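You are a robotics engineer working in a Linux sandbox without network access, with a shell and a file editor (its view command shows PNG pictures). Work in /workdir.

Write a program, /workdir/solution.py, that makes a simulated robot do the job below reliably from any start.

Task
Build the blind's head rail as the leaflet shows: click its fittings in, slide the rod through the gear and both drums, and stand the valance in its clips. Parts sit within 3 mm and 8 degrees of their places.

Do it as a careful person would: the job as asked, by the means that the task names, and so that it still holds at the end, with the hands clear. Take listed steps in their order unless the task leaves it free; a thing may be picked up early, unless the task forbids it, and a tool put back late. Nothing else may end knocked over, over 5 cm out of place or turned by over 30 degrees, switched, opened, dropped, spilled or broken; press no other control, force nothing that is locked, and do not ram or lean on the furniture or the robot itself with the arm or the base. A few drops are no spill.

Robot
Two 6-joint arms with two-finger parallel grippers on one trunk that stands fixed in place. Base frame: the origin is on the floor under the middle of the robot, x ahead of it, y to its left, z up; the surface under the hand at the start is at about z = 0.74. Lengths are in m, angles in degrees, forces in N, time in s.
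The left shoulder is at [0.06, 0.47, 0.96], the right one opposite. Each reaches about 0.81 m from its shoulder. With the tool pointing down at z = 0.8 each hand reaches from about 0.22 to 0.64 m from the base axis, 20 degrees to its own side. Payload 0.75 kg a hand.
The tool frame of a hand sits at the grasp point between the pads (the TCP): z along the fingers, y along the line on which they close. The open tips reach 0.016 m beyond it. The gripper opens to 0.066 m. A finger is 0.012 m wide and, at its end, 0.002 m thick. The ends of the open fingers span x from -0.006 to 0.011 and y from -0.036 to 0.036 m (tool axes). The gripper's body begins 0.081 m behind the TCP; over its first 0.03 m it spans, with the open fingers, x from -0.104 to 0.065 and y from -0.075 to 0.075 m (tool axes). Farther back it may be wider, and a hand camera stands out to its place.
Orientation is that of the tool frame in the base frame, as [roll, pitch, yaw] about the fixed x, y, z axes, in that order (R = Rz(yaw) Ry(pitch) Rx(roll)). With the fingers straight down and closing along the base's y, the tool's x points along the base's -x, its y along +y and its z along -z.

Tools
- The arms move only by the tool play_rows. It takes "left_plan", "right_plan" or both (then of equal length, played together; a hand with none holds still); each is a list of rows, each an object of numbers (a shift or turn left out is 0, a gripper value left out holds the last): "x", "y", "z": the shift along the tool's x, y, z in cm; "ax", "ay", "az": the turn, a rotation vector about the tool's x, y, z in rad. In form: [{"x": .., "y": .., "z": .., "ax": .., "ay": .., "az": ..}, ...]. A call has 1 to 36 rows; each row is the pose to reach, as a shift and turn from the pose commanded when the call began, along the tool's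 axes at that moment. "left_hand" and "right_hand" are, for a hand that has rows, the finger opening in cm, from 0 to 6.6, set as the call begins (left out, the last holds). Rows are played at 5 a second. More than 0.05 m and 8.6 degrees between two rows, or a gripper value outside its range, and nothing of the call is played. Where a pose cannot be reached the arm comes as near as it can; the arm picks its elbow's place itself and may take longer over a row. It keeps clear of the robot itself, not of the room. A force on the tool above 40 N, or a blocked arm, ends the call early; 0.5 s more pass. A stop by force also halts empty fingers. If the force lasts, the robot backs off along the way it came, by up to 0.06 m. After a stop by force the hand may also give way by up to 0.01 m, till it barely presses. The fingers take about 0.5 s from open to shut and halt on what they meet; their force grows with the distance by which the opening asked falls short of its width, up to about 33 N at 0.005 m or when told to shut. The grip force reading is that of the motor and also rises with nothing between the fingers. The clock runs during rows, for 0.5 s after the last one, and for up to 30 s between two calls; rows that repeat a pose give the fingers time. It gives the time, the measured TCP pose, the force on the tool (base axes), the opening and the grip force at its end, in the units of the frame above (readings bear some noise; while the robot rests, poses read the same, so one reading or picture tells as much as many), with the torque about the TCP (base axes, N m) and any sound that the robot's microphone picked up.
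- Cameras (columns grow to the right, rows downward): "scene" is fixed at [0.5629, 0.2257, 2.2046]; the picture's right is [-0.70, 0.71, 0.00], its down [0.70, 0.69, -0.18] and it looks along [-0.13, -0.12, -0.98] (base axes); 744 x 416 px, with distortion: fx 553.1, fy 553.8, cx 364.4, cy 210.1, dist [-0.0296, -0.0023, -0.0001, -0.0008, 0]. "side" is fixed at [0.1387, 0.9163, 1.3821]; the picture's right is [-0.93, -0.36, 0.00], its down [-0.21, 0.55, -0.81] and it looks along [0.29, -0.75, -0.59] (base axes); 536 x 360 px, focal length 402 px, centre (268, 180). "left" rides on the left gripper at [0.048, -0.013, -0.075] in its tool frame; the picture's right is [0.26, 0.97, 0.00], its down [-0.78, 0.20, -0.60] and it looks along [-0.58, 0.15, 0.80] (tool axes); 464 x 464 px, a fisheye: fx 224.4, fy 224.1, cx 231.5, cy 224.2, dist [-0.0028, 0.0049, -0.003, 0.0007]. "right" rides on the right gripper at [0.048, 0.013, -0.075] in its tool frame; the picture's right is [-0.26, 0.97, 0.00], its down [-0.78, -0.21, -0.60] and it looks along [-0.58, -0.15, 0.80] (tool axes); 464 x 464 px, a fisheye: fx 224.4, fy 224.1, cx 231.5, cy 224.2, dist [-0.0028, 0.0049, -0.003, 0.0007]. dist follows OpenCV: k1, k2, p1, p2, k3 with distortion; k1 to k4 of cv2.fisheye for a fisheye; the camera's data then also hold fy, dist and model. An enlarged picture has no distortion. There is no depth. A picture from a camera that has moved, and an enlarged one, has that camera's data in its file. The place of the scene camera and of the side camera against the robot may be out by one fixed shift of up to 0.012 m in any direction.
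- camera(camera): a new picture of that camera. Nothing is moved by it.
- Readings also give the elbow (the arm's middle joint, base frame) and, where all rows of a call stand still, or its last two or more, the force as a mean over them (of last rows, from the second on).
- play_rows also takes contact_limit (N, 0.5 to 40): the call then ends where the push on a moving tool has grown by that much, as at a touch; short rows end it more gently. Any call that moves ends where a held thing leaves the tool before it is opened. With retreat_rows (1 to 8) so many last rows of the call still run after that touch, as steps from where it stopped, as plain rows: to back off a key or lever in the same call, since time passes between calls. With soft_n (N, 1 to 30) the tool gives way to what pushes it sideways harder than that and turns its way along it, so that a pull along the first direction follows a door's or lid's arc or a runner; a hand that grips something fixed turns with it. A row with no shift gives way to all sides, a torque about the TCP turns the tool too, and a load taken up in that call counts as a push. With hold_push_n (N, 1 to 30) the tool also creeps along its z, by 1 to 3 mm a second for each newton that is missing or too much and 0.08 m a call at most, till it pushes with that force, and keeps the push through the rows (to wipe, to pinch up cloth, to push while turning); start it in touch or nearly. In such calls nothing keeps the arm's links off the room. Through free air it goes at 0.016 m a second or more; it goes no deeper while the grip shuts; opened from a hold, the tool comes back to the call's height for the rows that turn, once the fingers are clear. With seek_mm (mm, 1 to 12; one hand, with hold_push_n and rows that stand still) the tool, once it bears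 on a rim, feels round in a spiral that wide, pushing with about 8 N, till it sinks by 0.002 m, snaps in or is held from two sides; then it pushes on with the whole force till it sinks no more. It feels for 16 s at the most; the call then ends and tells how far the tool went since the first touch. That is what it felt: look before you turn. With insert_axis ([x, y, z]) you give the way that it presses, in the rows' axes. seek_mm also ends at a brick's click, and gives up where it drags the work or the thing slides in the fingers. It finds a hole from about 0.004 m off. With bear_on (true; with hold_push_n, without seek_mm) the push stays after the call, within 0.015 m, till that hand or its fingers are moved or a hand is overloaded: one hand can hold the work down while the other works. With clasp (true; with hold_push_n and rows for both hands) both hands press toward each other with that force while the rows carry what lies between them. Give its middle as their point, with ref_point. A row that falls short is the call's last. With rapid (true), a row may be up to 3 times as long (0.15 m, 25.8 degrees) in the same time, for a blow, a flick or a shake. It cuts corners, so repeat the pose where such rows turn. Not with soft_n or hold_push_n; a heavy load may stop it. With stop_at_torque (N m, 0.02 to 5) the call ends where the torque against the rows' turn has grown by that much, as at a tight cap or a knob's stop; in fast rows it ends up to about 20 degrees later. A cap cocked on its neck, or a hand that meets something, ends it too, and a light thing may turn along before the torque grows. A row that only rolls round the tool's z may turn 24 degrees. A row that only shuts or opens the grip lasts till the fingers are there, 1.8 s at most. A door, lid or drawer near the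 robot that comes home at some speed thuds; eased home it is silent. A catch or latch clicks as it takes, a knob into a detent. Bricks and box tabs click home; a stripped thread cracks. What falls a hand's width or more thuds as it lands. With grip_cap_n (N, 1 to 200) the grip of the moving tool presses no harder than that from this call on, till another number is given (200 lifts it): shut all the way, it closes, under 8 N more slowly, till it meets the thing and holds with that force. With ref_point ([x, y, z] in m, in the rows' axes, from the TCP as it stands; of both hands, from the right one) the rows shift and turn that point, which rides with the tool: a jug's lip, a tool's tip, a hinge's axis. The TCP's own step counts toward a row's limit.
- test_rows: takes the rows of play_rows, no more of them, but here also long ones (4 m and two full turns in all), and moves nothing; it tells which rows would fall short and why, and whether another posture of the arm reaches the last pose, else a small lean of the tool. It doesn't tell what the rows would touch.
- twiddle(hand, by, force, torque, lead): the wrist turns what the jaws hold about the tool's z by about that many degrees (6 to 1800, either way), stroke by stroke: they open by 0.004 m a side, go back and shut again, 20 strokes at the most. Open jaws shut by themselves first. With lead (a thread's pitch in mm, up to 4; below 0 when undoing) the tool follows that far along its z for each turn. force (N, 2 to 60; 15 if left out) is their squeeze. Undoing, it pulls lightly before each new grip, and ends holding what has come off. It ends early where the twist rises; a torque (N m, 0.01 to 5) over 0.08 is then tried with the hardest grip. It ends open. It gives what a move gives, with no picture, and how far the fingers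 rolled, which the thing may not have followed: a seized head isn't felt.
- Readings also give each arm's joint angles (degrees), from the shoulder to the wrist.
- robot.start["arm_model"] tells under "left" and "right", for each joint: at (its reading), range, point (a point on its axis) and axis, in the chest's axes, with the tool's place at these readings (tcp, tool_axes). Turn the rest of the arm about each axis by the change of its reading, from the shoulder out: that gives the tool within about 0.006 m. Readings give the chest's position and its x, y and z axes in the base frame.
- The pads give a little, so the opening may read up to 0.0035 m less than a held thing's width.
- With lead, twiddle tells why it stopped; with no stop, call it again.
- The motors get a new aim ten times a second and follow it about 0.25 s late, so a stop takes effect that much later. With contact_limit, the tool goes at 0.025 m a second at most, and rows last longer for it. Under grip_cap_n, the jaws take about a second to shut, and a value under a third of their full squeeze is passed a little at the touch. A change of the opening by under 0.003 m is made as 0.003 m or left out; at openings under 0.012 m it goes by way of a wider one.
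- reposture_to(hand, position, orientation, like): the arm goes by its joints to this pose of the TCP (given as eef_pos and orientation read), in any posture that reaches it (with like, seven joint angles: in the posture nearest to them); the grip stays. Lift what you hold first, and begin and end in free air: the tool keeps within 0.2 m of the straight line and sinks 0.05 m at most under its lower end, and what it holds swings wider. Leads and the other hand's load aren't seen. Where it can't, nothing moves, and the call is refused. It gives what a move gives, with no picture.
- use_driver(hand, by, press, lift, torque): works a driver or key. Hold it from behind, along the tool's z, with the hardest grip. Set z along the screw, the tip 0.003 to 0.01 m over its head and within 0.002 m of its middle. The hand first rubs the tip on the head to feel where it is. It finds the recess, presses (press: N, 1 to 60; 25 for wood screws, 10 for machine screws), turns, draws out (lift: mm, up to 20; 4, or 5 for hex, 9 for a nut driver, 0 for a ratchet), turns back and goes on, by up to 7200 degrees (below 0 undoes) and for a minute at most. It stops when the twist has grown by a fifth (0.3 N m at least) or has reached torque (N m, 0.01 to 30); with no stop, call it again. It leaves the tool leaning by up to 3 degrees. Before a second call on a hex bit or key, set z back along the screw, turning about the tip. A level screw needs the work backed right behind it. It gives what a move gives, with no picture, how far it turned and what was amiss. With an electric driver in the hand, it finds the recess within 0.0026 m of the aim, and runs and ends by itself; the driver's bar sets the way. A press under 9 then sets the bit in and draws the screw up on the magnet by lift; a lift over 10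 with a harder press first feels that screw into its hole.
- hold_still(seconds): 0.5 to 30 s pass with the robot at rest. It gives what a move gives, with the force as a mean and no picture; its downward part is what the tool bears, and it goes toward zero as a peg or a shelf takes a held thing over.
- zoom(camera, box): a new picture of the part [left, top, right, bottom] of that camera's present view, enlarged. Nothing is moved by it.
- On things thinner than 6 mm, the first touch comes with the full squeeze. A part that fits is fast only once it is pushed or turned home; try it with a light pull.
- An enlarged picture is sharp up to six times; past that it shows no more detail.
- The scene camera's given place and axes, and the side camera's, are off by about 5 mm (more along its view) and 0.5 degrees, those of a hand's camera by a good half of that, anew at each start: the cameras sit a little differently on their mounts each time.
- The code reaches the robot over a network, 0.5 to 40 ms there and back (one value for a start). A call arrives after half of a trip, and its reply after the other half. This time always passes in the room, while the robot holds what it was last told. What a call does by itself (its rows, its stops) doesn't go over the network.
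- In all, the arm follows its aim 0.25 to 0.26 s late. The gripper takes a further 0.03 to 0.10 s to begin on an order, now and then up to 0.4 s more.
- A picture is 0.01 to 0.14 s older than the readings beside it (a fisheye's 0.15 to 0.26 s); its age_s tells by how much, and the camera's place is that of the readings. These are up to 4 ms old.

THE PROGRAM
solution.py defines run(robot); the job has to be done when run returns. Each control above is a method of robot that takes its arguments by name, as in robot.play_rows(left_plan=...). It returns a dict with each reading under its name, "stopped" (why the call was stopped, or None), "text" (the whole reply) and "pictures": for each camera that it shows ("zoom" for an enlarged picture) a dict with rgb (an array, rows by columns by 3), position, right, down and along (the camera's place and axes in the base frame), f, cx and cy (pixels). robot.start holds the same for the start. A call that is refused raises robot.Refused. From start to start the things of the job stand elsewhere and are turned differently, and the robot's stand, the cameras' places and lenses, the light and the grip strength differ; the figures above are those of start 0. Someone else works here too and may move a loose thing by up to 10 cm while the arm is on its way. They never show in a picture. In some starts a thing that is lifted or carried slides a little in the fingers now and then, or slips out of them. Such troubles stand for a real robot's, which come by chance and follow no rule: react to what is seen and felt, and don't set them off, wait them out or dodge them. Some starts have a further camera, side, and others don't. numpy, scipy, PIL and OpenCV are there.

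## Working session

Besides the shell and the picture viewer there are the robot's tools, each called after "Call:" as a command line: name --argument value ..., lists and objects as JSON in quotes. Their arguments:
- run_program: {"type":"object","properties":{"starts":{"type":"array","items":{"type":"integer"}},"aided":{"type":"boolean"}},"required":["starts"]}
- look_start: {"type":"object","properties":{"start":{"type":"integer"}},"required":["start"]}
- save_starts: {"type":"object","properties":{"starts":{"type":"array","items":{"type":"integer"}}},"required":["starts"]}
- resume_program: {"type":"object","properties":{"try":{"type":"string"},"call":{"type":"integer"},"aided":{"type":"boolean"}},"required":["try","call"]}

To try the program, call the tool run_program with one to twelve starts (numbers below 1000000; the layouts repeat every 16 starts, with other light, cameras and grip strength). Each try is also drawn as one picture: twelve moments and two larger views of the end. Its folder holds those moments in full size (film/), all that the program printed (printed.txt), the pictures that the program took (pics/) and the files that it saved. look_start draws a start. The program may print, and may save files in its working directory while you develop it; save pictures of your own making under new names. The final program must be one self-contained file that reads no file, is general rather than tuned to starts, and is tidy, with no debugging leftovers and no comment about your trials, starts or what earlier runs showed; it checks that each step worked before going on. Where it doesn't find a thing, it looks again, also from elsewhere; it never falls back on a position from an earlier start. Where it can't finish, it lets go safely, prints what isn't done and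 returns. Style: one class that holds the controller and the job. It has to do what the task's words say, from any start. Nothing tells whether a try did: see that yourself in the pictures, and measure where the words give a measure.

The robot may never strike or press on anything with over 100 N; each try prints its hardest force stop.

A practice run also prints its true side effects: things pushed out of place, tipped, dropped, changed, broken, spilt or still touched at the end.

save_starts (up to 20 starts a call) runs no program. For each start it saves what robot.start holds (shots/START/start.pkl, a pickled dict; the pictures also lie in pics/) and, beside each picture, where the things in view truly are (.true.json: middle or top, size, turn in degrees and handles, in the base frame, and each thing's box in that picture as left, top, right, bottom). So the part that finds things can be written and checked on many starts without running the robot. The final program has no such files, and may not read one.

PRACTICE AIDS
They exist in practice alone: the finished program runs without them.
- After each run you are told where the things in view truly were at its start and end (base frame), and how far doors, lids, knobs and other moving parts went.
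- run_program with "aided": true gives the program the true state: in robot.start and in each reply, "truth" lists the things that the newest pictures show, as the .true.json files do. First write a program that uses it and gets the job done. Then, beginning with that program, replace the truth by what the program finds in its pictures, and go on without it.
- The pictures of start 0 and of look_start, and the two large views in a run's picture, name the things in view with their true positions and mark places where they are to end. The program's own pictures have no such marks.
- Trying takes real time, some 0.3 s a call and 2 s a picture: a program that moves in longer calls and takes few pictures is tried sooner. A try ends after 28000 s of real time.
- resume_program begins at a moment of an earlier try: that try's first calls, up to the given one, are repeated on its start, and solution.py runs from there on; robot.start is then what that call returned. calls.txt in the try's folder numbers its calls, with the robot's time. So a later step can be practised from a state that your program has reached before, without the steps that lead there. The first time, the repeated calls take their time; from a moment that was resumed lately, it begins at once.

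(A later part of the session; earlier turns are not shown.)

Call:
run_program --starts '[48,49,50,51,52,53,54,55,56,57,58,59]'

```text
start 48: the program ran to its end; ended at 821 s after 364 calls; force stops 0; side effects: none; picture: runs/024_start48/film.png
truly, at the start (base frame, m): head rail middle [0.52, 0.11, 0.761], turned -90.0 degrees; ladder drum middle [0.374, -0.014, 0.753], turned 166.0 degrees; ladder drum middle [0.318, 0.22, 0.753], turned -87.0 degrees; tilt rod middle [0.59, 0.122, 0.759], turned -87.0 degrees; valance middle [0.633, 0.124, 0.772], turned -87.0 degrees; tilt gear middle [0.423, 0.43, 0.753], turned -68.0 degrees; cord lock middle [0.546, -0.302, 0.756], turned -121.0 degrees; drum cradle middle [0.508, 0.479, 0.757], turned 2.0 degrees; drum cover middle [0.388, -0.107, 0.75], turned -49.0 degrees; end plate middle [0.493, -0.199, 0.745], turned 130.0 degrees; drum cradle middle [0.412, 0.539, 0.757], turned -33.0 degrees; drum cover middle [0.406, -0.225, 0.75], turned 82.0 degrees; end plate middle [0.307, -0.063, 0.745], turned 61.0 degrees; valance clip middle [0.43, 0.279, 0.751], turned 1.0 degrees; valance clip middle [0.448, 0.006, 0.748], turned -170.0 degrees; valance clip middle [0.315, 0.088, 0.748], turned -75.0 degrees
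truly, at the end (base frame, m): head rail middle [0.513, 0.084, 0.761], turned -90.0 degrees; ladder drum middle [0.374, -0.014, 0.753], turned 166.0 degrees; ladder drum middle [0.511, 0.183, 0.764], turned 90.0 degrees; tilt rod middle [0.59, 0.122, 0.759], turned -87.0 degrees; valance middle [0.633, 0.124, 0.772], turned -87.0 degrees; tilt gear middle [0.511, 0.256, 0.76], turned 90.0 degrees; cord lock middle [0.514, -0.084, 0.759], turned -91.0 degrees; drum cradle middle [0.512, 0.184, 0.761], turned 90.0 degrees; drum cover middle [0.388, -0.107, 0.75], turned -49.0 degrees; end plate middle [0.493, -0.199, 0.745], turned 130.0 degrees; drum cradle middle [0.513, -0.016, 0.761], turned -91.0 degrees; drum cover middle [0.406, -0.225, 0.75], turned 82.0 degrees; end plate middle [0.307, -0.063, 0.745], turned 61.0 degrees; valance clip middle [0.43, 0.279, 0.751], turned 1.0 degrees; valance clip middle [0.448, 0.006, 0.748], turned -170.0 degrees; valance clip middle [0.315, 0.088, 0.748], turned -75.0 degrees
While fitting the right ladder drum: no way was found to bring the right ladder drum to its place.
While fitting the right ladder drum: no way was found to bring the right ladder drum to its place.
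While fitting the right ladder drum: no way was found to bring the right ladder drum to its place.
While fitting the right ladder drum: no way was found to bring the right ladder drum to its place.
While fitting the right ladder drum: no way was found to bring the right ladder drum to its place.
While fitting the right ladder drum: no way was found to bring the right ladder drum to its place.
While fitting the right ladder drum: no way was found to bring the right ladder drum to its place.
While fitting the right ladder drum: no way was found to bring the right ladder drum to its place.

start 49: the program ran to its end; ended at 1313 s after 625 calls; force stops 0; side effects: none; picture: runs/024_start49/film.png
truly, at the start (base frame, m): head rail middle [0.432, 0.08, 0.761], turned -90.0 degrees; ladder drum middle [0.267, 0.499, 0.753], turned 69.0 degrees; ladder drum middle [0.345, -0.011, 0.753], turned 161.0 degrees; tilt rod middle [0.493, 0.119, 0.759], turned -90.0 degrees; valance middle [0.536, 0.119, 0.772], turned -90.0 degrees; tilt gear middle [0.341, 0.539, 0.753], turned 69.0 degrees; cord lock middle [0.265, -0.087, 0.756], turned -141.0 degrees; drum cradle middle [0.539, 0.409, 0.757], turned -53.0 degrees; drum cover middle [0.368, -0.186, 0.75], turned -90.0 degrees; end plate middle [0.277, -0.297, 0.745], turned 101.0 degrees; drum cradle middle [0.222, 0.652, 0.757], turned 105.0 degrees; drum cover middle [0.433, -0.207, 0.75], turned 106.0 degrees; end plate middle [0.583, -0.188, 0.745], turned 9.0 degrees; valance clip middle [0.21, 0.101, 0.748], turned -105.0 degrees; valance clip middle [0.568, -0.074, 0.748], turned 16.0 degrees; valance clip middle [0.243, 0.36, 0.748], turned 126.0 degrees
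truly, at the end (base frame, m): head rail middle [0.446, 0.033, 0.761], turned -92.0 degrees; ladder drum middle [0.442, -0.068, 0.764], turned -92.0 degrees; tilt rod middle [0.448, 0.089, 0.763], turned -92.0 degrees; valance middle [0.411, 0.034, 0.772], turned -92.0 degrees; tilt gear middle [0.453, 0.205, 0.76], turned 88.0 degrees; cord lock middle [0.439, -0.135, 0.759], turned 88.0 degrees; drum cradle middle [0.45, 0.133, 0.761], turned 88.0 degrees; drum cover middle [0.442, -0.067, 0.782], turned 88.0 degrees; end plate middle [0.454, 0.244, 0.785], turned 88.0 degrees; drum cradle middle [0.442, -0.067, 0.761], turned 88.0 degrees; drum cover middle [0.45, 0.133, 0.782], turned -92.0 degrees; end plate middle [0.437, -0.179, 0.762], turned 88.0 degrees; valance clip middle [0.414, 0.034, 0.763], turned -92.0 degrees; valance clip middle [0.408, -0.104, 0.763], turned -92.0 degrees; valance clip middle [0.419, 0.172, 0.763], turned -93.0 degrees
While fitting the tilt rod: the tilt rod is not where it was.

start 50: the program ran to its end; ended at 1390 s after 737 calls; force stops 0; side effects: none; picture: runs/024_start50/film.png
truly, at the start (base frame, m): head rail middle [0.518, 0.245, 0.761], turned -90.0 degrees; ladder drum middle [0.308, 0.348, 0.753], turned 124.0 degrees; ladder drum middle [0.301, 0.587, 0.753], turned 116.0 degrees; tilt rod middle [0.595, 0.229, 0.759], turned -89.0 degrees; valance middle [0.638, 0.23, 0.772], turned -89.0 degrees; tilt gear middle [0.659, 0.51, 0.753], turned 76.0 degrees; cord lock middle [0.466, -0.087, 0.756], turned -53.0 degrees; drum cradle middle [0.441, 0.692, 0.757], turned 148.0 degrees; drum cover middle [0.322, -0.144, 0.75], turned 132.0 degrees; end plate middle [0.642, -0.085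, 0.745], turned 7.0 degrees; drum cradle middle [0.352, 0.687, 0.757], turned -159.0 degrees; drum cover middle [0.328, 0.029, 0.75], turned 22.0 degrees; end plate middle [0.358, 0.128, 0.745], turned 96.0 degrees; valance clip middle [0.329, 0.221, 0.748], turned 20.0 degrees; valance clip middle [0.423, 0.566, 0.748], turned -25.0 degrees; valance clip middle [0.448, 0.326, 0.751], turned -21.0 degrees
truly, at the end (base frame, m): 
While fitting the cord lock: the cord lock is not where it was.
While fitting the right end plate: the end plate does not go in.
While fitting the right end plate: the fingers missed the end plate.
While fitting the right end plate: the end plate is not where it was.
While fitting the right end plate: the end plate is not where it was.
While fitting the right end plate: the end plate is not where it was.
While fitting the right end plate: the end plate is not where it was.
While fitting the right end plate: the end plate is not where it was.
While fitting the right end plate: the end plate is not where it was.

start 51: the program ran to its end; ended at 895 s after 450 calls; force stops 0; side effects: none; picture: runs/024_start51/film.png
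truly, at the start (base frame, m): head rail middle [0.42, 0.06, 0.761], turned -90.0 degrees; ladder drum middle [0.214, 0.336, 0.753], turned 1.0 degrees; ladder drum middle [0.228, 0.199, 0.753], turned -100.0 degrees; tilt rod middle [0.478, 0.06, 0.759], turned -90.0 degrees; valance middle [0.521, 0.061, 0.772], turned -90.0 degrees; tilt gear middle [0.523, 0.439, 0.753], turned -3.0 degrees; cord lock middle [0.328, -0.071, 0.756], turned -21.0 degrees; drum cradle middle [0.404, 0.565, 0.757], turned 120.0 degrees; drum cover middle [0.407, -0.23, 0.75], turned -102.0 degrees; end plate middle [0.583, -0.171, 0.745], turned 156.0 degrees; drum cradle middle [0.282, 0.356, 0.757], turned -151.0 degrees; drum cover middle [0.208, -0.12, 0.75], turned 170.0 degrees; end plate middle [0.263, -0.229, 0.745], turned -150.0 degrees; valance clip middle [0.245, 0.057, 0.753], turned -163.0 degrees; valance clip middle [0.33, -0.148, 0.748], turned 40.0 degrees; valance clip middle [0.348, 0.158, 0.748], turned -57.0 degrees
truly, at the end (base frame, m): head rail middle [0.42, -0.002, 0.761], turned -90.0 degrees; ladder drum middle [0.421, 0.096, 0.764], turned -90.0 degrees; ladder drum middle [0.42, -0.101, 0.764], turned 90.0 degrees; tilt rod middle [0.42, 0.236, 0.762], turned -90.0 degrees; valance middle [0.521, 0.061, 0.772], turned -90.0 degrees; tilt gear middle [0.42, 0.17, 0.76], turned 90.0 degrees; cord lock middle [0.42, -0.17, 0.759], turned -90.0 degrees; drum cradle middle [0.42, 0.098, 0.761], turned -90.0 degrees; drum cover middle [0.42, 0.098, 0.782], turned 90.0 degrees; end plate middle [0.583, -0.171, 0.745], turned 156.0 degrees; drum cradle middle [0.42, -0.102, 0.761], turned -90.0 degrees; drum cover middle [0.42, -0.102, 0.782], turned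 90.0 degrees; end plate middle [0.263, -0.229, 0.745], turned -150.0 degrees; valance clip middle [0.245, 0.057, 0.753], turned -163.0 degrees; valance clip middle [0.33, -0.148, 0.748], turned 40.0 degrees; valance clip middle [0.348, 0.158, 0.748], turned -57.0 degrees
While fitting the tilt rod: the tilt rod is not where it was.
While fitting the tilt rod: the tilt rod is not where it was.
While fitting the tilt rod: the tilt rod is not where it was.
While fitting the tilt rod: the tilt rod is not where it was.
While fitting the tilt rod: the tilt rod is not where it was.
While fitting the tilt rod: the tilt rod is not where it was.
While fitting the tilt rod: the tilt rod is not where it was.
While fitting the tilt rod: the tilt rod is not where it was.

start 52: the program ran to its end; ended at 1216 s after 642 calls; force stops 0; side effects: none; picture: runs/024_start52/film.png
truly, at the start (base frame, m): head rail middle [0.52, 0.16, 0.761], turned -90.0 degrees; ladder drum middle [0.445, 0.114, 0.753], turned 165.0 degrees; ladder drum middle [0.354, 0.373, 0.759], turned -63.0 degrees; tilt rod middle [0.589, 0.171, 0.759], turned -89.0 degrees; valance middle [0.632, 0.172, 0.772], turned -89.0 degrees; tilt gear middle [0.358, 0.513, 0.753], turned -139.0 degrees; cord lock middle [0.587, -0.107, 0.756], turned 169.0 degrees; drum cradle middle [0.462, 0.497, 0.757], turned -29.0 degrees; drum cover middle [0.426, -0.022, 0.75], turned -113.0 degrees; end plate middle [0.422, -0.102, 0.745], turned -8.0 degrees; drum cradle middle [0.454, 0.231, 0.757], turned 176.0 degrees; drum cover middle [0.387, -0.175, 0.75], turned 53.0 degrees; end plate middle [0.511, -0.221, 0.745], turned -6.0 degrees; valance clip middle [0.338, 0.319, 0.751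], turned -177.0 degrees; valance clip middle [0.292, 0.372, 0.748], turned 26.0 degrees; valance clip middle [0.312, 0.146, 0.748], turned 39.0 degrees
truly, at the end (base frame, m): head rail middle [0.511, 0.187, 0.761], turned -88.0 degrees; ladder drum middle [0.508, 0.286, 0.764], turned -89.0 degrees; ladder drum middle [0.513, 0.086, 0.764], turned 91.0 degrees; tilt rod middle [0.51, 0.214, 0.763], turned -88.0 degrees; valance middle [0.63, 0.173, 0.772], turned -89.0 degrees; tilt gear middle [0.506, 0.359, 0.76], turned 92.0 degrees; cord lock middle [0.516, 0.019, 0.759], turned 92.0 degrees; drum cradle middle [0.508, 0.287, 0.761], turned -88.0 degrees; drum cover middle [0.508, 0.287, 0.782], turned -88.0 degrees; end plate middle [0.363, 0.022, 0.759], turned -79.0 degrees; drum cradle middle [0.514, 0.087, 0.761], turned -88.0 degrees; drum cover middle [0.514, 0.087, 0.782], turned 91.0 degrees; end plate middle [0.511, -0.221, 0.745], turned -6.0 degrees; valance clip middle [0.337, 0.319, 0.751], turned -177.0 degrees; valance clip middle [0.292, 0.372, 0.748], turned 26.0 degrees; valance clip middle [0.312, 0.146, 0.748], turned 39.0 degrees
While fitting the left end plate: the end plate does not go in.
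While fitting the left end plate: the end plate is not where it was.
While fitting the left end plate: the end plate is not where it was.
While fitting the left end plate: the end plate is not where it was.
While fitting the left end plate: the end plate is not where it was.
While fitting the left end plate: the end plate is not where it was.
While fitting the left end plate: the fingers missed the end plate.
While fitting the left end plate: the end plate is not where it was.

start 53: the program ran to its end; ended at 1217 s after 581 calls; force stops 0; side effects: none; picture: runs/024_start53/film.png
truly, at the start (base frame, m): head rail middle [0.415, 0.265, 0.761], turned -91.0 degrees; ladder drum middle [0.347, 0.5, 0.753], turned 70.0 degrees; ladder drum middle [0.217, 0.359, 0.753], turned -172.0 degrees; tilt rod middle [0.486, 0.158, 0.759], turned -88.0 degrees; valance middle [0.529, 0.16, 0.772], turned -88.0 degrees; tilt gear middle [0.281, 0.54, 0.753], turned -101.0 degrees; cord lock middle [0.284, -0.239, 0.756], turned -11.0 degrees; drum cradle middle [0.27, 0.658, 0.757], turned -64.0 degrees; drum cover middle [0.211, 0.227, 0.75], turned 73.0 degrees; end plate middle [0.407, -0.254, 0.745], turned 144.0 degrees; drum cradle middle [0.43, 0.593, 0.757], turned -81.0 degrees; drum cover middle [0.31, -0.142, 0.75], turned 33.0 degrees; end plate middle [0.507, -0.182, 0.745], turned 145.0 degrees; valance clip middle [0.288, 0.412, 0.754], turned 140.0 degrees; valance clip middle [0.456, -0.079, 0.748], turned 69.0 degrees; valance clip middle [0.26, -0.023, 0.748], turned 126.0 degrees
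truly, at the end (base frame, m): head rail middle [0.42, 0.265, 0.761], turned -91.0 degrees; ladder drum middle [0.421, 0.366, 0.764], turned -91.0 degrees; ladder drum middle [0.419, 0.163, 0.764], turned 89.0 degrees; tilt rod middle [0.42, 0.289, 0.763], turned -91.0 degrees; valance middle [0.385, 0.266, 0.772], turned -91.0 degrees; tilt gear middle [0.422, 0.437, 0.76], turned 88.0 degrees; cord lock middle [0.417, 0.097, 0.759], turned 89.0 degrees; drum cradle middle [0.418, 0.165, 0.761], turned 89.0 degrees; drum cover middle [0.421, 0.365, 0.782], turned -90.0 degrees; end plate middle [0.422, 0.477, 0.762], turned 89.0 degrees; drum cradle middle [0.421, 0.365, 0.761], turned 89.0 degrees; drum cover middle [0.418, 0.165, 0.782], turned 89.0 degrees; end plate middle [0.417, 0.052, 0.762], turned 90.0 degrees; valance clip middle [0.387, 0.265, 0.763], turned -90.0 degrees; valance clip middle [0.386, 0.127, 0.763], turned -91.0 degrees; valance clip middle [0.389, 0.403, 0.763], turned -91.0 degrees

start 54: the program ran to its end; ended at 1617 s after 890 calls; force stops 0; side effects: none; picture: runs/024_start54/film.png
truly, at the start (base frame, m): head rail middle [0.52, 0.06, 0.761], turned -90.0 degrees; ladder drum middle [0.531, 0.522, 0.753], turned -159.0 degrees; ladder drum middle [0.45, 0.097, 0.753], turned -98.0 degrees; tilt rod middle [0.591, 0.134, 0.759], turned -92.0 degrees; valance middle [0.634, 0.132, 0.772], turned -92.0 degrees; tilt gear middle [0.405, 0.328, 0.753], turned -6.0 degrees; cord lock middle [0.537, -0.255, 0.756], turned 113.0 degrees; drum cradle middle [0.519, 0.594, 0.757], turned 94.0 degrees; drum cover middle [0.437, -0.215, 0.75], turned 115.0 degrees; end plate middle [0.444, -0.105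, 0.745], turned 166.0 degrees; drum cradle middle [0.536, 0.361, 0.757], turned 179.0 degrees; drum cover middle [0.453, -0.036, 0.75], turned -92.0 degrees; end plate middle [0.334, -0.108, 0.745], turned -19.0 degrees; valance clip middle [0.687, 0.107, 0.748], turned 14.0 degrees; valance clip middle [0.456, 0.21, 0.748], turned 77.0 degrees; valance clip middle [0.318, 0.187, 0.748], turned -155.0 degrees
truly, at the end (base frame, m): head rail middle [0.578, -0.036, 0.761], turned -90.0 degrees; ladder drum middle [0.579, 0.064, 0.764], turned 90.0 degrees; ladder drum middle [0.578, -0.137, 0.764], turned 90.0 degrees; tilt rod middle [0.578, -0.012, 0.763], turned -90.0 degrees; valance middle [0.653, 0.134, 0.772], turned -84.0 degrees; tilt gear middle [0.579, 0.136, 0.76], turned 89.0 degrees; cord lock middle [0.576, -0.204, 0.759], turned 90.0 degrees; drum cradle middle [0.577, -0.136, 0.761], turned -90.0 degrees; drum cover middle [0.577, -0.136, 0.782], turned 90.0 degrees; end plate middle [0.444, -0.105, 0.745], turned 166.0 degrees; drum cradle middle [0.578, 0.064, 0.761], turned -90.0 degrees; drum cover middle [0.578, 0.064, 0.782], turned -91.0 degrees; end plate middle [0.334, -0.108, 0.745], turned -19.0 degrees; valance clip middle [0.687, 0.107, 0.748], turned 14.0 degrees; valance clip middle [0.456, 0.21, 0.748], turned 77.0 degrees; valance clip middle [0.318, 0.187, 0.748], turned -155.0 degrees
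While fitting the left ladder drum: the fingers missed the ladder drum.
While fitting the tilt rod: the tilt rod does not go all the way in.
While fitting the tilt rod: the tilt rod does not go all the way in.
While fitting the tilt rod: the tilt rod does not go all the way in.
While fitting the tilt rod: the tilt rod is not where it was.
While fitting the tilt rod: the tilt rod does not go all the way in.
While fitting the tilt rod: the fingers missed the tilt rod.
While fitting the tilt rod: the fingers missed the tilt rod.
While fitting the tilt rod: the fingers missed the tilt rod.

start 55: the program ran to its end; ended at 753 s after 399 calls; force stops 0; side effects: none; picture: runs/024_start55/film.png
truly, at the start (base frame, m): head rail middle [0.419, 0.262, 0.761], turned -93.0 degrees; ladder drum middle [0.514, 0.694, 0.753], turned -117.0 degrees; ladder drum middle [0.217, 0.447, 0.753], turned -149.0 degrees; tilt rod middle [0.492, 0.26, 0.759], turned -90.0 degrees; valance middle [0.535, 0.26, 0.772], turned -90.0 degrees; tilt gear middle [0.398, 0.559, 0.753], turned 176.0 degrees; cord lock middle [0.286, 0.123, 0.756], turned 5.0 degrees; drum cradle middle [0.44, 0.662, 0.757], turned -118.0 degrees; drum cover middle [0.614, -0.03, 0.75], turned 56.0 degrees; end plate middle [0.425, -0.077, 0.745], turned -170.0 degrees; drum cradle middle [0.323, 0.593, 0.757], turned 31.0 degrees; drum cover middle [0.337, -0.067, 0.75], turned -100.0 degrees; end plate middle [0.251, -0.099, 0.745], turned 127.0 degrees; valance clip middle [0.258, -0.004, 0.748], turned 124.0 degrees; valance clip middle [0.589, 0.278, 0.748], turned 95.0 degrees; valance clip middle [0.233, 0.138, 0.748], turned -169.0 degrees
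truly, at the end (base frame, m): head rail middle [0.417, 0.261, 0.761], turned -93.0 degrees; ladder drum middle [0.422, 0.361, 0.764], turned 89.0 degrees; ladder drum middle [0.413, 0.161, 0.764], turned 88.0 degrees; tilt rod middle [0.492, 0.26, 0.759], turned -90.0 degrees; valance middle [0.535, 0.26, 0.772], turned -90.0 degrees; tilt gear middle [0.425, 0.433, 0.76], turned 88.0 degrees; cord lock middle [0.41, 0.093, 0.759], turned 88.0 degrees; drum cradle middle [0.422, 0.361, 0.761], turned -92.0 degrees; drum cover middle [0.606, -0.028, 0.75], turned 52.0 degrees; end plate middle [0.425, -0.077, 0.745], turned -170.0 degrees; drum cradle middle [0.413, 0.161, 0.761], turned 87.0 degrees; drum cover middle [0.422, 0.361, 0.782], turned -93.0 degrees; end plate middle [0.251, -0.099, 0.745], turned 127.0 degrees; valance clip middle [0.258, -0.004, 0.748], turned 124.0 degrees; valance clip middle [0.589, 0.278, 0.748], turned 95.0 degrees; valance clip middle [0.233, 0.138, 0.748], turned -169.0 degrees
While fitting the tilt gear: the left arm was stopped: stopped in row 7 (left hand): the held thing left the tool; the commanded pose is now the measured one.
While fitting the right drum cover: the fingers missed the drum cover.
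While fitting the right drum cover: the fingers missed the drum cover.
While fitting the right drum cover: the fingers missed the drum cover.
While fitting the right drum cover: the fingers missed the drum cover.
While fitting the right drum cover: the fingers missed the drum cover.
While fitting the right drum cover: the fingers missed the drum cover.
While fitting the right drum cover: the fingers missed the drum cover.
While fitting the right drum cover: the fingers missed the drum cover.

start 56: the program ran to its end; ended at 1393 s after 653 calls; force stops 0; side effects: none; picture: runs/024_start56/film.png
truly, at the start (base frame, m): head rail middle [0.463, 0.103, 0.761], turned -90.0 degrees; ladder drum middle [0.444, 0.382, 0.753], turned -131.0 degrees; ladder drum middle [0.412, 0.485, 0.753], turned 130.0 degrees; tilt rod middle [0.567, 0.121, 0.759], turned -80.0 degrees; valance middle [0.61, 0.129, 0.772], turned -80.0 degrees; tilt gear middle [0.312, 0.611, 0.753], turned -89.0 degrees; cord lock middle [0.49, -0.298, 0.756], turned 83.0 degrees; drum cradle middle [0.525, 0.405, 0.757], turned 169.0 degrees; drum cover middle [0.634, -0.209, 0.75], turned 102.0 degrees; end plate middle [0.392, -0.07, 0.745], turned 6.0 degrees; drum cradle middle [0.331, 0.463, 0.757], turned 17.0 degrees; drum cover middle [0.431, -0.203, 0.75], turned 72.0 degrees; end plate middle [0.276, -0.299, 0.745], turned 165.0 degrees; valance clip middle [0.26, 0.19, 0.748], turned -176.0 degrees; valance clip middle [0.384, 0.188, 0.754], turned 18.0 degrees; valance clip middle [0.269, 0.285, 0.748], turned 123.0 degrees
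truly, at the end (base frame, m): head rail middle [0.467, 0.069, 0.761], turned -90.0 degrees; ladder drum middle [0.467, 0.168, 0.764], turned 90.0 degrees; ladder drum middle [0.467, -0.032, 0.764], turned 90.0 degrees; tilt rod middle [0.467, 0.093, 0.763], turned -90.0 degrees; valance middle [0.432, 0.069, 0.772], turned -90.0 degrees; tilt gear middle [0.467, 0.241, 0.76], turned 90.0 degrees; cord lock middle [0.467, -0.099, 0.759], turned 89.0 degrees; drum cradle middle [0.467, 0.169, 0.761], turned -90.0 degrees; drum cover middle [0.467, -0.031, 0.782], turned 89.0 degrees; end plate middle [0.467, 0.282, 0.762], turned 90.0 degrees; drum cradle middle [0.467, -0.031, 0.761], turned 90.0 degrees; drum cover middle [0.467, 0.169, 0.782], turned 90.0 degrees; end plate middle [0.467, -0.143, 0.762], turned 90.0 degrees; valance clip middle [0.435, 0.069, 0.763], turned -90.0 degrees; valance clip middle [0.435, -0.069, 0.763], turned -90.0 degrees; valance clip middle [0.435, 0.207, 0.763], turned -90.0 degrees
While fitting the right ladder drum: the fingers missed the ladder drum.

start 57: the program ran to its end; ended at 1878 s after 1069 calls; force stops 0; side effects: none; picture: runs/024_start57/film.png
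truly, at the start (base frame, m): head rail middle [0.42, 0.11, 0.761], turned -90.0 degrees; ladder drum middle [0.217, 0.189, 0.753], turned -3.0 degrees; ladder drum middle [0.347, 0.081, 0.753], turned 128.0 degrees; tilt rod middle [0.497, 0.158, 0.759], turned -89.0 degrees; valance middle [0.54, 0.158, 0.772], turned -89.0 degrees; tilt gear middle [0.276, 0.386, 0.753], turned 0.0 degrees; cord lock middle [0.302, -0.23, 0.756], turned -47.0 degrees; drum cradle middle [0.389, 0.41, 0.757], turned 128.0 degrees; drum cover middle [0.31, -0.02, 0.75], turned 84.0 degrees; end plate middle [0.456, -0.314, 0.745], turned 157.0 degrees; drum cradle middle [0.572, 0.424, 0.757], turned -93.0 degrees; drum cover middle [0.438, -0.202, 0.75], turned -175.0 degrees; end plate middle [0.499, -0.135, 0.745], turned 8.0 degrees; valance clip middle [0.316, 0.28, 0.752], turned -15.0 degrees; valance clip middle [0.217, -0.025, 0.748], turned 172.0 degrees; valance clip middle [0.332, -0.113, 0.748], turned -150.0 degrees
truly, at the end (base frame, m): head rail middle [0.452, 0.073, 0.761], turned -90.0 degrees; ladder drum middle [0.451, -0.028, 0.764], turned -90.0 degrees; ladder drum middle [0.453, 0.172, 0.764], turned -90.0 degrees; tilt rod middle [0.452, 0.097, 0.763], turned -90.0 degrees; valance middle [0.54, 0.158, 0.772], turned -89.0 degrees; tilt gear middle [0.453, 0.245, 0.76], turned -90.0 degrees; cord lock middle [0.451, -0.095, 0.759], turned -91.0 degrees; drum cradle middle [0.451, -0.027, 0.761], turned 89.0 degrees; drum cover middle [0.453, 0.173, 0.782], turned 90.0 degrees; end plate middle [0.456, -0.314, 0.745], turned 157.0 degrees; drum cradle middle [0.453, 0.173, 0.761], turned 90.0 degrees; drum cover middle [0.451, -0.027, 0.782],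 turned -91.0 degrees; end plate middle [0.501, -0.135, 0.745], turned -5.0 degrees; valance clip middle [0.316, 0.28, 0.752], turned -15.0 degrees; valance clip middle [0.217, -0.025, 0.748], turned 172.0 degrees; valance clip middle [0.332, -0.113, 0.748], turned -150.0 degrees
While fitting the tilt gear: the left arm was stopped: stopped in row 8 (left hand): the held thing left the tool; the commanded pose is now the measured one.
While fitting the tilt rod: the tilt rod does not go all the way in.
While fitting the tilt rod: the tilt rod does not go all the way in.
While fitting the tilt rod: the tilt rod does not go all the way in.
While fitting the tilt rod: the tilt rod does not go all the way in.
While fitting the tilt rod: the tilt rod does not go all the way in.
While fitting the tilt rod: the tilt rod does not go all the way in.
While fitting the tilt rod: the tilt rod does not go all the way in.
While fitting the tilt rod: the tilt rod does not go all the way in.

start 58: the program ran to its end; ended at 2058 s after 1191 calls; force stops 0; side effects: hr end1 is still touched; picture: runs/024_start58/film.png
truly, at the start (base frame, m): head rail middle [0.532, 0.064, 0.761], turned -91.0 degrees; ladder drum middle [0.338, 0.43, 0.753], turned -56.0 degrees; ladder drum middle [0.462, 0.119, 0.753], turned 122.0 degrees; tilt rod middle [0.592, 0.11, 0.759], turned -90.0 degrees; valance middle [0.635, 0.11, 0.772], turned -90.0 degrees; tilt gear middle [0.507, 0.631, 0.753], turned 46.0 degrees; cord lock middle [0.425, -0.017, 0.756], turned -142.0 degrees; drum cradle middle [0.408, 0.377, 0.757], turned -22.0 degrees; drum cover middle [0.427, -0.179, 0.75], turned 18.0 degrees; end plate middle [0.339, -0.235, 0.745], turned -136.0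 degrees; drum cradle middle [0.508, 0.415, 0.757], turned 117.0 degrees; drum cover middle [0.648, -0.185, 0.75], turned 170.0 degrees; end plate middle [0.344, -0.112, 0.745], turned 37.0 degrees; valance clip middle [0.687, 0.195, 0.748], turned -71.0 degrees; valance clip middle [0.324, 0.221, 0.748], turned 131.0 degrees; valance clip middle [0.317, 0.177, 0.748], turned -125.0 degrees
truly, at the end (base frame, m): head rail middle [0.495, 0.042, 0.761], turned -81.0 degrees; ladder drum middle [0.48, 0.14, 0.764], turned 99.0 degrees; ladder drum middle [0.512, -0.058, 0.764], turned -81.0 degrees; tilt rod middle [0.491, 0.067, 0.763], turned -81.0 degrees; valance middle [0.636, 0.11, 0.772], turned -91.0 degrees; tilt gear middle [0.467, 0.212, 0.76], turned 99.0 degrees; cord lock middle [0.522, -0.123, 0.759], turned 99.0 degrees; drum cradle middle [0.511, -0.056, 0.761], turned -81.0 degrees; drum cover middle [0.479, 0.141, 0.782], turned -81.0 degrees; end plate middle [0.339, -0.235, 0.745], turned -136.0 degrees; drum cradle middle [0.479, 0.141, 0.761], turned -81.0 degrees; drum cover middle [0.511, -0.056, 0.782], turned 99.0 degrees; end plate middle [0.46, 0.253, 0.797], turned 99.0 degrees; valance clip middle [0.687, 0.195, 0.748], turned -71.0 degrees; valance clip middle [0.324, 0.221, 0.748], turned 131.0 degrees; valance clip middle [0.317, 0.177, 0.748], turned -125.0 degrees
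While fitting the left end plate: the end plate does not go in.
While fitting the left end plate: the end plate does not go in.
While fitting the left end plate: the end plate does not go in.
While fitting the left end plate: the end plate does not go in.
While fitting the left end plate: the end plate does not go in.
While fitting the left end plate: the end plate does not go in.
While fitting the left end plate: the end plate does not go in.
While fitting the left end plate: the end plate does not go in.

start 59: the program ran to its end; ended at 2082 s after 1144 calls; force stops 0; side effects: none; picture: runs/024_start59/film.png
truly, at the start (base frame, m): head rail middle [0.52, 0.06, 0.761], turned -90.0 degrees; ladder drum middle [0.44, 0.339, 0.753], turned 110.0 degrees; ladder drum middle [0.446, 0.086, 0.753], turned 101.0 degrees; tilt rod middle [0.593, 0.115, 0.759], turned -90.0 degrees; valance middle [0.636, 0.115, 0.772], turned -90.0 degrees; tilt gear middle [0.496, 0.436, 0.753], turned -78.0 degrees; cord lock middle [0.464, -0.285, 0.756], turned 4.0 degrees; drum cradle middle [0.376, 0.33, 0.757], turned 99.0 degrees; drum cover middle [0.321, -0.085, 0.75], turned 2.0 degrees; end plate middle [0.304, 0.097, 0.745], turned 103.0 degrees; drum cradle middle [0.405, 0.557, 0.757], turned -79.0 degrees; drum cover middle [0.416, -0.109, 0.75], turned 84.0 degrees; end plate middle [0.389, -0.261, 0.745], turned -139.0 degrees; valance clip middle [0.389, -0.162, 0.748], turned -96.0 degrees; valance clip middle [0.451, 0.255, 0.748], turned 149.0 degrees; valance clip middle [0.309, 0.03, 0.748], turned -144.0 degrees
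truly, at the end (base frame, m): head rail middle [0.546, -0.001, 0.761], turned -90.0 degrees; ladder drum middle [0.547, 0.099, 0.764], turned -91.0 degrees; ladder drum middle [0.545, -0.103, 0.764], turned -90.0 degrees; tilt rod middle [0.546, 0.023, 0.763], turned -90.0 degrees; valance middle [0.637, 0.115, 0.772], turned -90.0 degrees; tilt gear middle [0.547, 0.171, 0.76], turned 89.0 degrees; cord lock middle [0.545, -0.169, 0.759], turned 88.0 degrees; drum cradle middle [0.547, 0.099, 0.761], turned 89.0 degrees; drum cover middle [0.547, 0.099, 0.782], turned -91.0 degrees; end plate middle [0.304, 0.097, 0.745], turned 103.0 degrees; drum cradle middle [0.545, -0.101, 0.761], turned -91.0 degrees; drum cover middle [0.545, -0.101, 0.782], turned -91.0 degrees; end plate middle [0.389, -0.261, 0.745], turned -139.0 degrees; valance clip middle [0.389, -0.162, 0.748], turned -96.0 degrees; valance clip middle [0.451, 0.255, 0.748], turned 149.0 degrees; valance clip middle [0.309, 0.03, 0.748], turned -144.0 degrees
While fitting the tilt rod: the tilt rod does not go all the way in.
While fitting the tilt rod: the tilt rod does not go all the way in.
While fitting the tilt rod: the tilt rod does not go all the way in.
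While fitting the tilt rod: the tilt rod does not go all the way in.
While fitting the tilt rod: the tilt rod does not go all the way in.
While fitting the tilt rod: the tilt rod does not go all the way in.
While fitting the tilt rod: the tilt rod does not go all the way in.
While fitting the tilt rod: the tilt rod does not go all the way in.
```

```bash
cd /workdir; for s in 48 49 50 51 52 53 54 55 56 57 58 59; do echo "== $s: $(grep CHECKPOINT runs/024_start$s/log.txt | awk '{printf "%s(%s %s) ", $4,$6,$7}' | tr -d '[')"; tail -1 runs/024_start$s/log.txt; done; awk '/CHECKPOINT s7/{f=1} f' runs/024_start51/log.txt | head -70
```

```text
== 48: prep(504.6 74.8) s0(504.3 77.2) s1(504.7 78.2) s2(504.4 78.1) s3(505.6 78.1) s4(505.4 79.) 
 820.2 c364 real 1183.1019189357758 cpu 204.881528656
== 49: prep(435.9 77.) s0(436. 78.9) s1(436.2 78.3) s2(436.2 78.1) s3(436.4 77.6) s4(437.5 77.4) s5(437.4 77.4) s6(438.2 77.4) s7(438. 77.3) s8(436.9 42.9) s9(446.8 33.1) s10(448.2 32.7) s11(449.2 33.6) s12(449.2 34.1) s13(449.8 33.1) s14(450.8 32.1) 
1313.4 c625 real 1729.7355470657349 cpu 104.814886447
== 50: prep(515.1 246.4) s0(515.4 246.2) s1(515. 245.7) s2(515.3 244.3) s3(514.8 240.4) s4(514.5 240.2) s5(514.7 240.) s6(515.3 239.7) s7(515.5 239.4) s8(514.1 238.3) s9(514.4 237.7) 
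1389.7 c737 real 1932.1270649433136 cpu 160.642809938
== 51: prep(422.2 59.8) s0(421.2 60.1) s1(421.1 59.4) s2(420.5 60.1) s3(420. 61.) s4(420.8 61.2) s5(420.6 61.) s6(421.6 61.) s7(422.2 60.2) 
 894.7 c450 real 1235.803914308548 cpu 95.422224363
== 52: prep(517.2 197.6) s0(517.6 195.1) s1(518.1 194.3) s2(517.1 194.4) s3(516.9 193.4) s4(518.3 193.4) s5(518.2 193.4) s6(517.9 193.4) s7(517.3 193.4) s8(519.1 185.) 
1215.7 c642 real 1711.0428478717804 cpu 147.957513955
== 53: prep(412.1 262.5) s0(412.8 261.5) s1(413.7 261.6) s2(414.7 261.2) s3(415.2 260.5) s4(415.1 260.6) s5(414.8 260.9) s6(415.5 260.8) s7(415.6 261.3) s8(415.4 260.7) s9(415.3 261.3) s10(416.3 261.1) s11(417.5 260.8) s12(418.6 262.) s13(418.3 262.8) s14(419. 261.6) 
1217.5 c581 real 1616.9882068634033 cpu 97.751212116
== 54: prep(521.6 26.) s0(521.3 26.4) s1(522.5 26.8) s2(522.4 26.1) s3(524.3 26.3) s4(524.8 26.3) s5(525.2 25.6) s6(525.2 25.7) s7(524.6 24.9) 
1616.9 c890 real 2068.069569826126 cpu 119.263661099
== 55: prep(418. 262.8) s0(418.9 262.5) s1(418.8 262.3) s2(418.8 262.5) s3(419. 262.) s4(419.2 262.1) s5(419.4 261.8) s6(418.5 262.1) 
 752.6 c399 real 956.7674782276154 cpu 63.64454289
== 56: prep(465.3 69.1) s0(465.1 71.1) s1(466.4 71.1) s2(466.4 71.8) s3(466.7 71.6) s4(467. 71.2) s5(467.2 71.7) s6(467.3 71.6) s7(466.5 70.7) s8(466.2 70.4) s9(466.9 69.3) s10(467.4 69.4) s11(468.5 69.3) s12(468.6 69.9) s13(469.2 69.5) s14(469.7 68.3) 
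1392.9 c653 real 1871.599570274353 cpu 101.837889503
== 57: prep(415.5 107.9) s0(414.5 109.3) s1(415.6 108.5) s2(416.3 108.8) s3(415.6 109.7) s4(416. 109.8) s5(415.8 109.8) s6(415.5 109.7) s7(416.6 109.3) 
1877.5 c1069 real 2385.001363992691 cpu 143.827163973
== 58: prep(535.5 27.4) s0(534.6 26.9) s1(534.7 26.1) s2(534.4 25.8) s3(535.5 26.2) s4(535.2 26.9) s5(535.1 26.9) s6(534.8 26.6) s7(534.7 27.7) s8(538.4 21.) 
2058.1 c1191 real 3040.9507145881653 cpu 154.215578432
== 59: prep(510.1 31.9) s0(510.9 35.3) s1(512. 35.8) s2(511. 36.3) s3(512.3 36.4) s4(513.2 36.2) s5(513.2 35.9) s6(513.4 36.) s7(514.8 37.7) 
2082.2 c1144 real 2691.79469871521 cpu 168.834734906
 603.3 c275 CHECKPOINT s7 rail [422.2  60.2 740.3]
 603.3 c275 PICK rod left w6 o16 tw0 legs1 cost0.1 [481.5  60.  758.2] z [ 0.1 -1.7 -9.8]
 622.8 c280   look64 rod49[-0.6 -0.4  0.2] rest64[-0.4 -0.4  0.1] rail89 vala96
 630.6 c285   sink 4 [-0.1 -0.3 14.3] -> [ 0.1 -0.4  1.  -0.   0.3 -0.1] 0.59
 632.0 c286   fingers 0.0 -> 6.0
 634.5 c288   SHIFT rod held [ 0.4 -0.1  2.8  0.3 -1.8  0.4]
 634.5 c288   look65 rod89[ 0.1 -0.1 -0.5]
 634.5 c288   in hand [ 0.4  0.1  5.2  0.4 -2.1  0.4]
 651.4 c293   look66 rail66[-0.3  0.8 -0. ] rod69[0.5 1.9 2.9] boar73 rest51 vala83
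 655.1 c294   slide -200 [-200.2   -1.9   22.1] [-0.9 -0.2 -0.1]
 656.4 c295   slide -195 [-194.7   -0.8   23.6] [-1.2 -0.2  0. ]
 656.4 c296   look67 rod76[ 0.   0.1 -0.4] rail0[-0.1 -0.  -0.1] boar25
 656.4 c297   look68 rod66[ 0.3  1.8 -0.2] rail84[ 0.3  1.  -0.3] cove59 vala87 gear55
 656.4 c297   watched [-195.6   -0.9   20.9]
 658.9 c298   slide -189 [-188.9   -0.3   22.6] [-1.2  0.2 -0.1]
 661.2 c299   slide -173 [-171.9    0.3   23.5] [-1.3 -0.1  0.2]
 661.2 c300   look69 rod78[ 0.1  0.  -0.5] rail0[ 0.2  0.1 -0.3] boar37
 661.2 c301   look70 rod66[0.1 0.9 0.2] rail84[ 0.1 -0.1 -0.1] cove59 clip80 rest71
 661.2 c301   watched [-172.8    0.5   22.9]
 664.7 c302   slide -130 [-131.2    1.2   23.1] [-1.2  0.1  0.2]
 664.7 c303   look71 rod81[ 0.  -0.  -0.3] rail50[-0.1 -2.6  0.1] boar41
 664.7 c304   look72 rod62[ 0.4  0.8 -0. ] rail84[ 0.2  2.  -0.1] cove59 rest77 vala92
 664.7 c304   watched [-132.6    1.4   21.4]
 667.2 c305   slide -124 [-124.2    1.    21.9] [-1.1  0.4  0.2]
 669.5 c306   slide -108 [-110.     1.8   23. ] [-0.8  0.5  0.3]
 669.5 c307   look73 rod79[ 0.   0.1 -0.2] rail35[ 0.4  0.5 -0. ] boar46
 669.5 c308   look74 rod56[ 0.  -0.4  0.2] rail85[ 0.7 -5.  -0.1] vala91 rest79 cove58
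 669.5 c308   watched [-114.     0.5   22.7]
 672.2 c309   slide -130 [-128.8   -1.3   23. ] [-0.7  0.1 -0.2]
 672.2 c310   SHIFT rail  [-0.7 -5.9  0.   0.   0.   0. ]
 672.2 c310   look75 rod79[ 0.1  0.2 -0.3] rail62[-0.  -0.1  0. ] boar43
 672.2 c311   look76 rod54[0.2 0.2 0.1] rail79[ 0.3  0.2 -0. ] rest78 cove25 vala93
 672.2 c311   watched [-135.1    0.    23.1]
 675.0 c312   slide -124 [-124.     2.4   23.9] [-0.4  0.3  0.2]
 677.4 c313   slide -108 [-108.     1.9   22.4] [-0.4  0.3  0.3]
 677.4 c314   look77 rod65[-0.1  0.  -0.2] rail50[1.1 1.3 0.2] boar48
 677.4 c315   look78 rod49[0.1 0.3 0.1] rail85[-0.2  3.5 -0. ] vala92 rest78 cove59
 677.4 c315   watched [-103.6    0.8   22.3]
 682.8 c316   slide -5 [-8.5  1.  20.9] [-0.6  0.5  0.4]
 682.8 c317   look79 rod58[ 0.1  0.5 -0.4] rail2[-0.1  0.3  0. ] boar61 vala64
 682.8 c318   look80 rod27[-0.  -0.1 -0. ] rail69[ 0.6 -0.7  0. ] rest76 vala94 cove11
 682.8 c318   watched [-9.2  1.1 21.1]
 685.2 c319   fingers 20.0 -> 19.8
 687.5 c320 PULL -9.2
 701.1 c324   look81 rod25[ 0.9 -0.2  1.1] rail85[ 0.5 -0.2  1.1] rest67 boar78 vala91
 701.1 c324 TROUBLE the tilt rod is not where it was
 704.2 c326 SURVEY
 713.6 c339   NOTE rail [423.   53.7 761.5] -> [422.8  -2.8 761.3] up [-0. -0.  1.] f0.62 c0.68 m10.7
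 713.6 c339   lost []
 713.6 c339 PULL -9.2
 728.2 c342   look82 rod12[1.2 0.  0.4] rail81[ 0.9 -0.1  0.9] rest93 cove72 boar80
 728.2 c342 TROUBLE the tilt rod is not where it was
 731.3 c344 SURVEY
 741.0 c357   lost []
 741.0 c357 PULL -9.2
 756.2 c360   look83 rod13[ 0.5 -0.   0. ] rail82[ 0.4 -0.1  0.1] rest93 cove73 boar80
 756.2 c360 TROUBLE the tilt rod is not where it was
 759.2 c362 SURVEY
 768.9 c375   lost []
 768.9 c375 PULL -9.2
 784.5 c378   look84 rod16[-0.  -0.1  0.1] rail82[-0.2 -0.1  0.1] rest91 cove73 boar80
 784.5 c378 TROUBLE the tilt rod is not where it was
 787.5 c380 SURVEY
 797.2 c393   lost []
 797.2 c393 PULL -9.2
 812.2 c396   look85 rod8[ 0.1 -0.5 -0. ] rail84[ 0.6 -0.6  0.3] rest94 cove72 boar81
 812.2 c396 TROUBLE the tilt rod is not where it was
 815.2 c398 SURVEY
 824.9 c411   lost []
 824.9 c411 PULL -9.2
```

```bash
cd /workdir && for s in 53 49; do echo "=== $s"; awk '/CHECKPOINT s7/{f=1} /CHECKPOINT s8/{f=0} f' runs/024_start$s/log.txt | grep -v "watched\|fingers" | cut -c1-130 | head -60; done
```

```text
=== 53
 566.0 c269 CHECKPOINT s7 rail [415.6 261.3 740.2]
 566.0 c269 PICK rod left w6 o22 tw0 legs1 cost-0.0 [485.1 153.4 758.9] z [  0.  -0. -10.]
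 572.2 c271   look64 rod48[-1.2  0.8  0.1] rest59[-1.1  0.8 -0. ] rail81 vala89
 576.1 c273   sink 1 [-0.6  0.7 11.4] -> [-0.5  0.1  0.1  0.4  0.1 -0.1] 0.64
 580.0 c276   look65 rod55[-0.2  0.  -0.8]
 580.0 c276   in hand [-0.1 -0.2  1.1 -0.2 -0.6  0.1]
 597.0 c280   look66 rail51[ 0.8 -0.5 -1.3] rod78[ 1.  -0.3 -0.7] boar70 vala67 rest52
 600.3 c281   slide -200 [-200.4    1.    22. ] [ 0.5 -0.2  0.2]
 601.6 c282   slide -195 [-195.8    0.1   21.2] [ 0.5 -0.1  0.3]
 601.6 c283   look67 rod54[-0.1  0.  -0.5] rail0[-0.1 -0.  -0. ] clip12
 601.6 c284   look68 rod67[-0.6  0.3  1.5] rail82[0.2 2.5 0.9] boar62 cove58 clip77
 604.0 c285   slide -189 [-188.5    0.7   22.3] [ 0.4 -0.1  0.3]
 606.4 c286   slide -173 [-173.5    0.4   22. ] [ 0.3 -0.   0.3]
 606.4 c287   look69 rod63[ 0.   0.  -0.4] rail0[-0.1 -0.1 -0. ] clip5
 606.4 c288   look70 rod73[0.3 0.2 0.2] rail83[ 0.3  0.7 -0. ] boar62 cove61 clip76
 609.7 c289   slide -130 [-131.     0.1   21.9] [ 0.5 -0.   0.3]
 609.7 c290   look71 rod63[ 0.1  0.  -0.4] rail14[-0. -0. -0.] clip3
 609.7 c291   look72 rod68[0.2 0.2 0.1] rail83[ 0.2 -0.  -0.2] boar63 cove61 clip76
 612.1 c292   slide -124 [-124.3    0.4   22.4] [0.5 0.1 0.5]
 614.4 c293   slide -108 [-109.     0.7   22.4] [ 0.5 -0.   0.6]
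 614.4 c294   look73 rod62[ 0.1 -0.  -0.1] rail54[ 0.6 -0.9  0.2] clip21 boar2
 614.4 c295   look74 rod63[0.2 0.4 0.6] rail84[ 0.   1.2 -0. ] boar64 cove61 vala85
 619.9 c296   slide -4 [-4.7 -1.4 22.3] [0.3 0.  0.1]
 619.9 c297   look75 rod67[-0.  -0.  -0.1] rail65[ 0.2 -3.   0.1] clip59 boar54
 619.9 c298   look76 rod56[-0.2  1.   1. ] rail80[-0.1  0.7  0.1] boar70 rest76 cove56
 624.7 c300 PULL -7.9
 639.0 c304   look77 rod59[-0.3  0.2  0.5] rail80[ 0.2 -0.1  0.7] boar58 cove68 vala80
 642.8 c306   sink 1 [ 0.5  0.2 10.7] -> [0.  0.4 0.1 0.3 0.  0. ] 0.55
 648.2 c308   slide 82 [80.8 -0.5 23.2] [0.1 0.1 0.2]
 648.2 c309   look78 rod54[ 0.9 -0.  -0.1] rail82[-0.  -1.1  0.1] rest66 boar52 clip4
 652.6 c311 PULL 79.7
 654.9 c313   look79 rod66[0.1 0.8 0.3] rail81[0.4 0.8 0.3] boar60 cove65 vala83
 662.1 c318   sink 4 [ 1.2  0.1 11.2] -> [-1.  -0.9  1.   0.3  0.3 -0.2] 0.6
 666.2 c321   slide 70 [72.9 -1.3 23.7] [ 0.3 -0.1 -0.5]
 666.2 c322   look80 rod49[ 0.1 -0.  -0.1] rail93[0.5 0.3 0.3] boar54 cove65 vala85
 668.0 c323   slide 76 [76.4  0.4 23.3] [0.8 0.2 0.3]
 670.4 c324   slide 92 [92.2 -0.  22.5] [0.5 0.2 0.1]
 670.4 c325   SHIFT rod held [-0.1 -0.1 -3.6 -0.   1.1 -0.1]
 670.4 c325   look81 rod64[-0.1 -0.   0.7] rail81[ 0.5 -0.8 -0.1] boar52 cove70 rest38
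 674.2 c326   slide 153 [150.9   1.2  25.4] [0.6 0.1 0.3]
 674.2 c327   look82 rod70[-0.1 -0.   0.9] rail82[ 0.5  0.2 -0.2] rest66 boar53 vala81
 683.6 c331   look83 rod66[ 0.6 -0.3  0.5] rail73[ 0.7 -1.   0.5] cove58 gear45 boar72
 683.6 c331 PULL 150.4
 689.4 c333   look84 rod60[ 0.   0.4 -0.1] rail81[-0.1  0.4 -0.1] boar60 cove67 vala76
 694.5 c336   sink 2 [-2.   0.4 10.1] -> [ 0.1 -0.4 -0.7  0.2 -0.1  0. ] 0.71
 697.1 c338   slide 154 [151.4   1.8  23.2] [0.2 0.4 0.3]
 697.1 c339   look85 rod44[-0.  -0.   0.2] rail92[ 0.6 -0.4  0.3] boar55 cove68 vala86
 707.0 c343   look86 rod66[0.9 0.2 0.3] rail73[ 0.9 -0.4  0.3] cove59 gear46 boar72
=== 49
 668.0 c304 CHECKPOINT s7 rail [438.   77.3 740.3]
 668.0 c304 PICK rod left w6 o16 tw0 legs1 cost0.0 [499.6 118.6 758.1] z [  0.   -0.9 -10. ]
 687.6 c309   look67 rod43[-0.7  0.3  0.4] rest62[-0.7  0.3  0.5] rail86 vala89
 694.9 c314   sink 4 [-0.4 -0.9 11. ] -> [-2.6  1.8 -1.   0.6  0.3 -0. ] 0.55
 700.0 c318   SHIFT rod held [ 0.2 -0.1  2.9  0.2 -1.8  0.3]
 700.0 c318   look68 rod80[ 0.1 -0.  -0.5]
 700.0 c318   in hand [ 0.3  0.1  4.3  0.2 -2.   0.3]
 714.9 c322   look69 rail57[-0.5  0.3  0.5] rod58[0.5 0.9 2.8] vala70 boar77 rest54
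 718.5 c323   slide -200 [-199.2   -3.1   22.6] [-0.5 -0.3 -0.2]
 719.9 c324   slide -195 [-194.7   -0.4   22.6] [-0.3  0.2 -0.1]
 719.9 c325   look70 rod60[-0.  -0.1 -0.1] rail0[-0.1 -0.3  0.3] boar44 clip59 clip25
 719.9 c326   look71 rod65[ 1.3  0.9 -0.6] rail81[ 0.6  1.  -0.5] cove58 rest73 vala90
 722.2 c327   slide -189 [-188.7    2.3   24. ] [-0.1 -0.3  0.2]
 724.5 c328   slide -173 [-173.8   -0.2   22.3] [-0.2 -0.1  0.2]
 724.5 c329   look72 rod62[ 0.1  0.1 -0.5] rail0[-0.2 -0.2 -0.1] boar48 clip58 clip48
 724.5 c330   look73 rod67[0.7 0.1 0.1] rail81[ 0.4 -0.2 -0.3] cove59 rest76 vala92
 728.0 c331   slide -130 [-130.4    0.8   23.8] [0.1 0.1 0.1]
 728.0 c332   look74 rod58[-0. -0. -0.] rail54[ 0.  -2.1  0.1] boar57 clip46
 728.0 c333   look75 rod62[ 0.5 -0.4 -0.3] rail82[ 0.3  1.4 -0.2] rest80 vala92 cove60
 730.6 c334   slide -124 [-125.5    0.5   23.2] [0.  0.4 0.1]
 733.0 c335   slide -108 [-107.8    0.4   21.6] [-0.   0.3  0.2]
 733.0 c336   look76 rod60[ 0.  0. -0.] rail57[1.  0.4 0.3] boar60 clip46
 733.0 c337   look77 rod53[-0.3  0.4  0.4] rail82[-0.4  0.8 -0.2] rest81 vala92 cove59
 738.4 c338   slide -5 [-8.1 -0.7 21.6] [-0.2  0.2  0.4]
 738.4 c339   look78 rod59[-0.   0.3 -0. ] rail7[0.8 0.2 0.6] boar68 vala83 clip41
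 738.4 c340   look79 rod29[-0.2 -0.1  0. ] rail72[-0.7  0.2 -0.1] rest76 vala93 cove8
 743.2 c342 PULL -7.8
 756.6 c346   look80 rod19[ 0.5 -1.5 -0. ] rail84[-0.5 -1.5  0.2] rest80 boar76 cove19
 756.6 c346 TROUBLE the tilt rod is not where it was
 759.6 c348 SURVEY
 768.8 c360   NOTE rail [437.8  78.3 761.5] -> [437.3  42.8 761.3] up [-0. -0.  1.] f0.81 c0.77 m15.2
 768.8 c360   lost []
 768.8 c360 PULL -7.8
 783.5 c363   look81 rod34[0.1 0.3 1. ] rail77[-0.3  0.5  0.6] cove69 rest87 vala97
 787.5 c365   sink 1 [ 0.6 -0.2 15. ] -> [-0.4  0.3  0.4  0.2  0.2 -0.2] 0.58
 793.1 c367   slide 82 [80.6 -1.1 23.1] [-0.4  0.1  0.3]
 793.1 c368   look82 rod70[ 1.9 -0.  -1.3] rail74[-0.   0.7 -0.4] rest71 vala82
 798.3 c370 PULL 81.3
 800.6 c372   look83 rod53[-0.2 -0.1 -0.6] rail85[-0.  -0.1 -0.4] rest91 cove72 boar78
 804.5 c374   sink 1 [ 0.6  0.3 10.4] -> [-0.1 -0.4  1.6  0.  -0.  -0.2] 0.55
 808.6 c377   slide 70 [72.  -0.9 23.5] [ 0.3 -0.1 -0.3]
 808.6 c378   look84 rod66[ 0.4 -0.   0.5] rail80[ 0.2 -0.1  0.2] cove61 rest91 boar86
 810.6 c379   slide 76 [74.5  0.1 23.4] [-0.3  0.1  0.2]
 812.9 c380   slide 92 [90.4  1.  23.6] [-0.4  0.2  0.3]
 812.9 c381   look85 rod54[-0.  -0.   0.2] rail91[ 0.2 -0.3  0.1] cove65 rest92 vala89
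 816.7 c382   slide 153 [152.7  -0.1  24. ] [-0.4  0.3  0.1]
 816.7 c383   look86 rod61[ 0. -0.  0.] rail77[-0.5  0.3  0.1] rest73 vala88 plat5
 825.4 c387   look87 rod68[ 1.4 -0.6  0.7] rail76[ 1.4 -0.7  0.8] vala92 rest52 cove57
```

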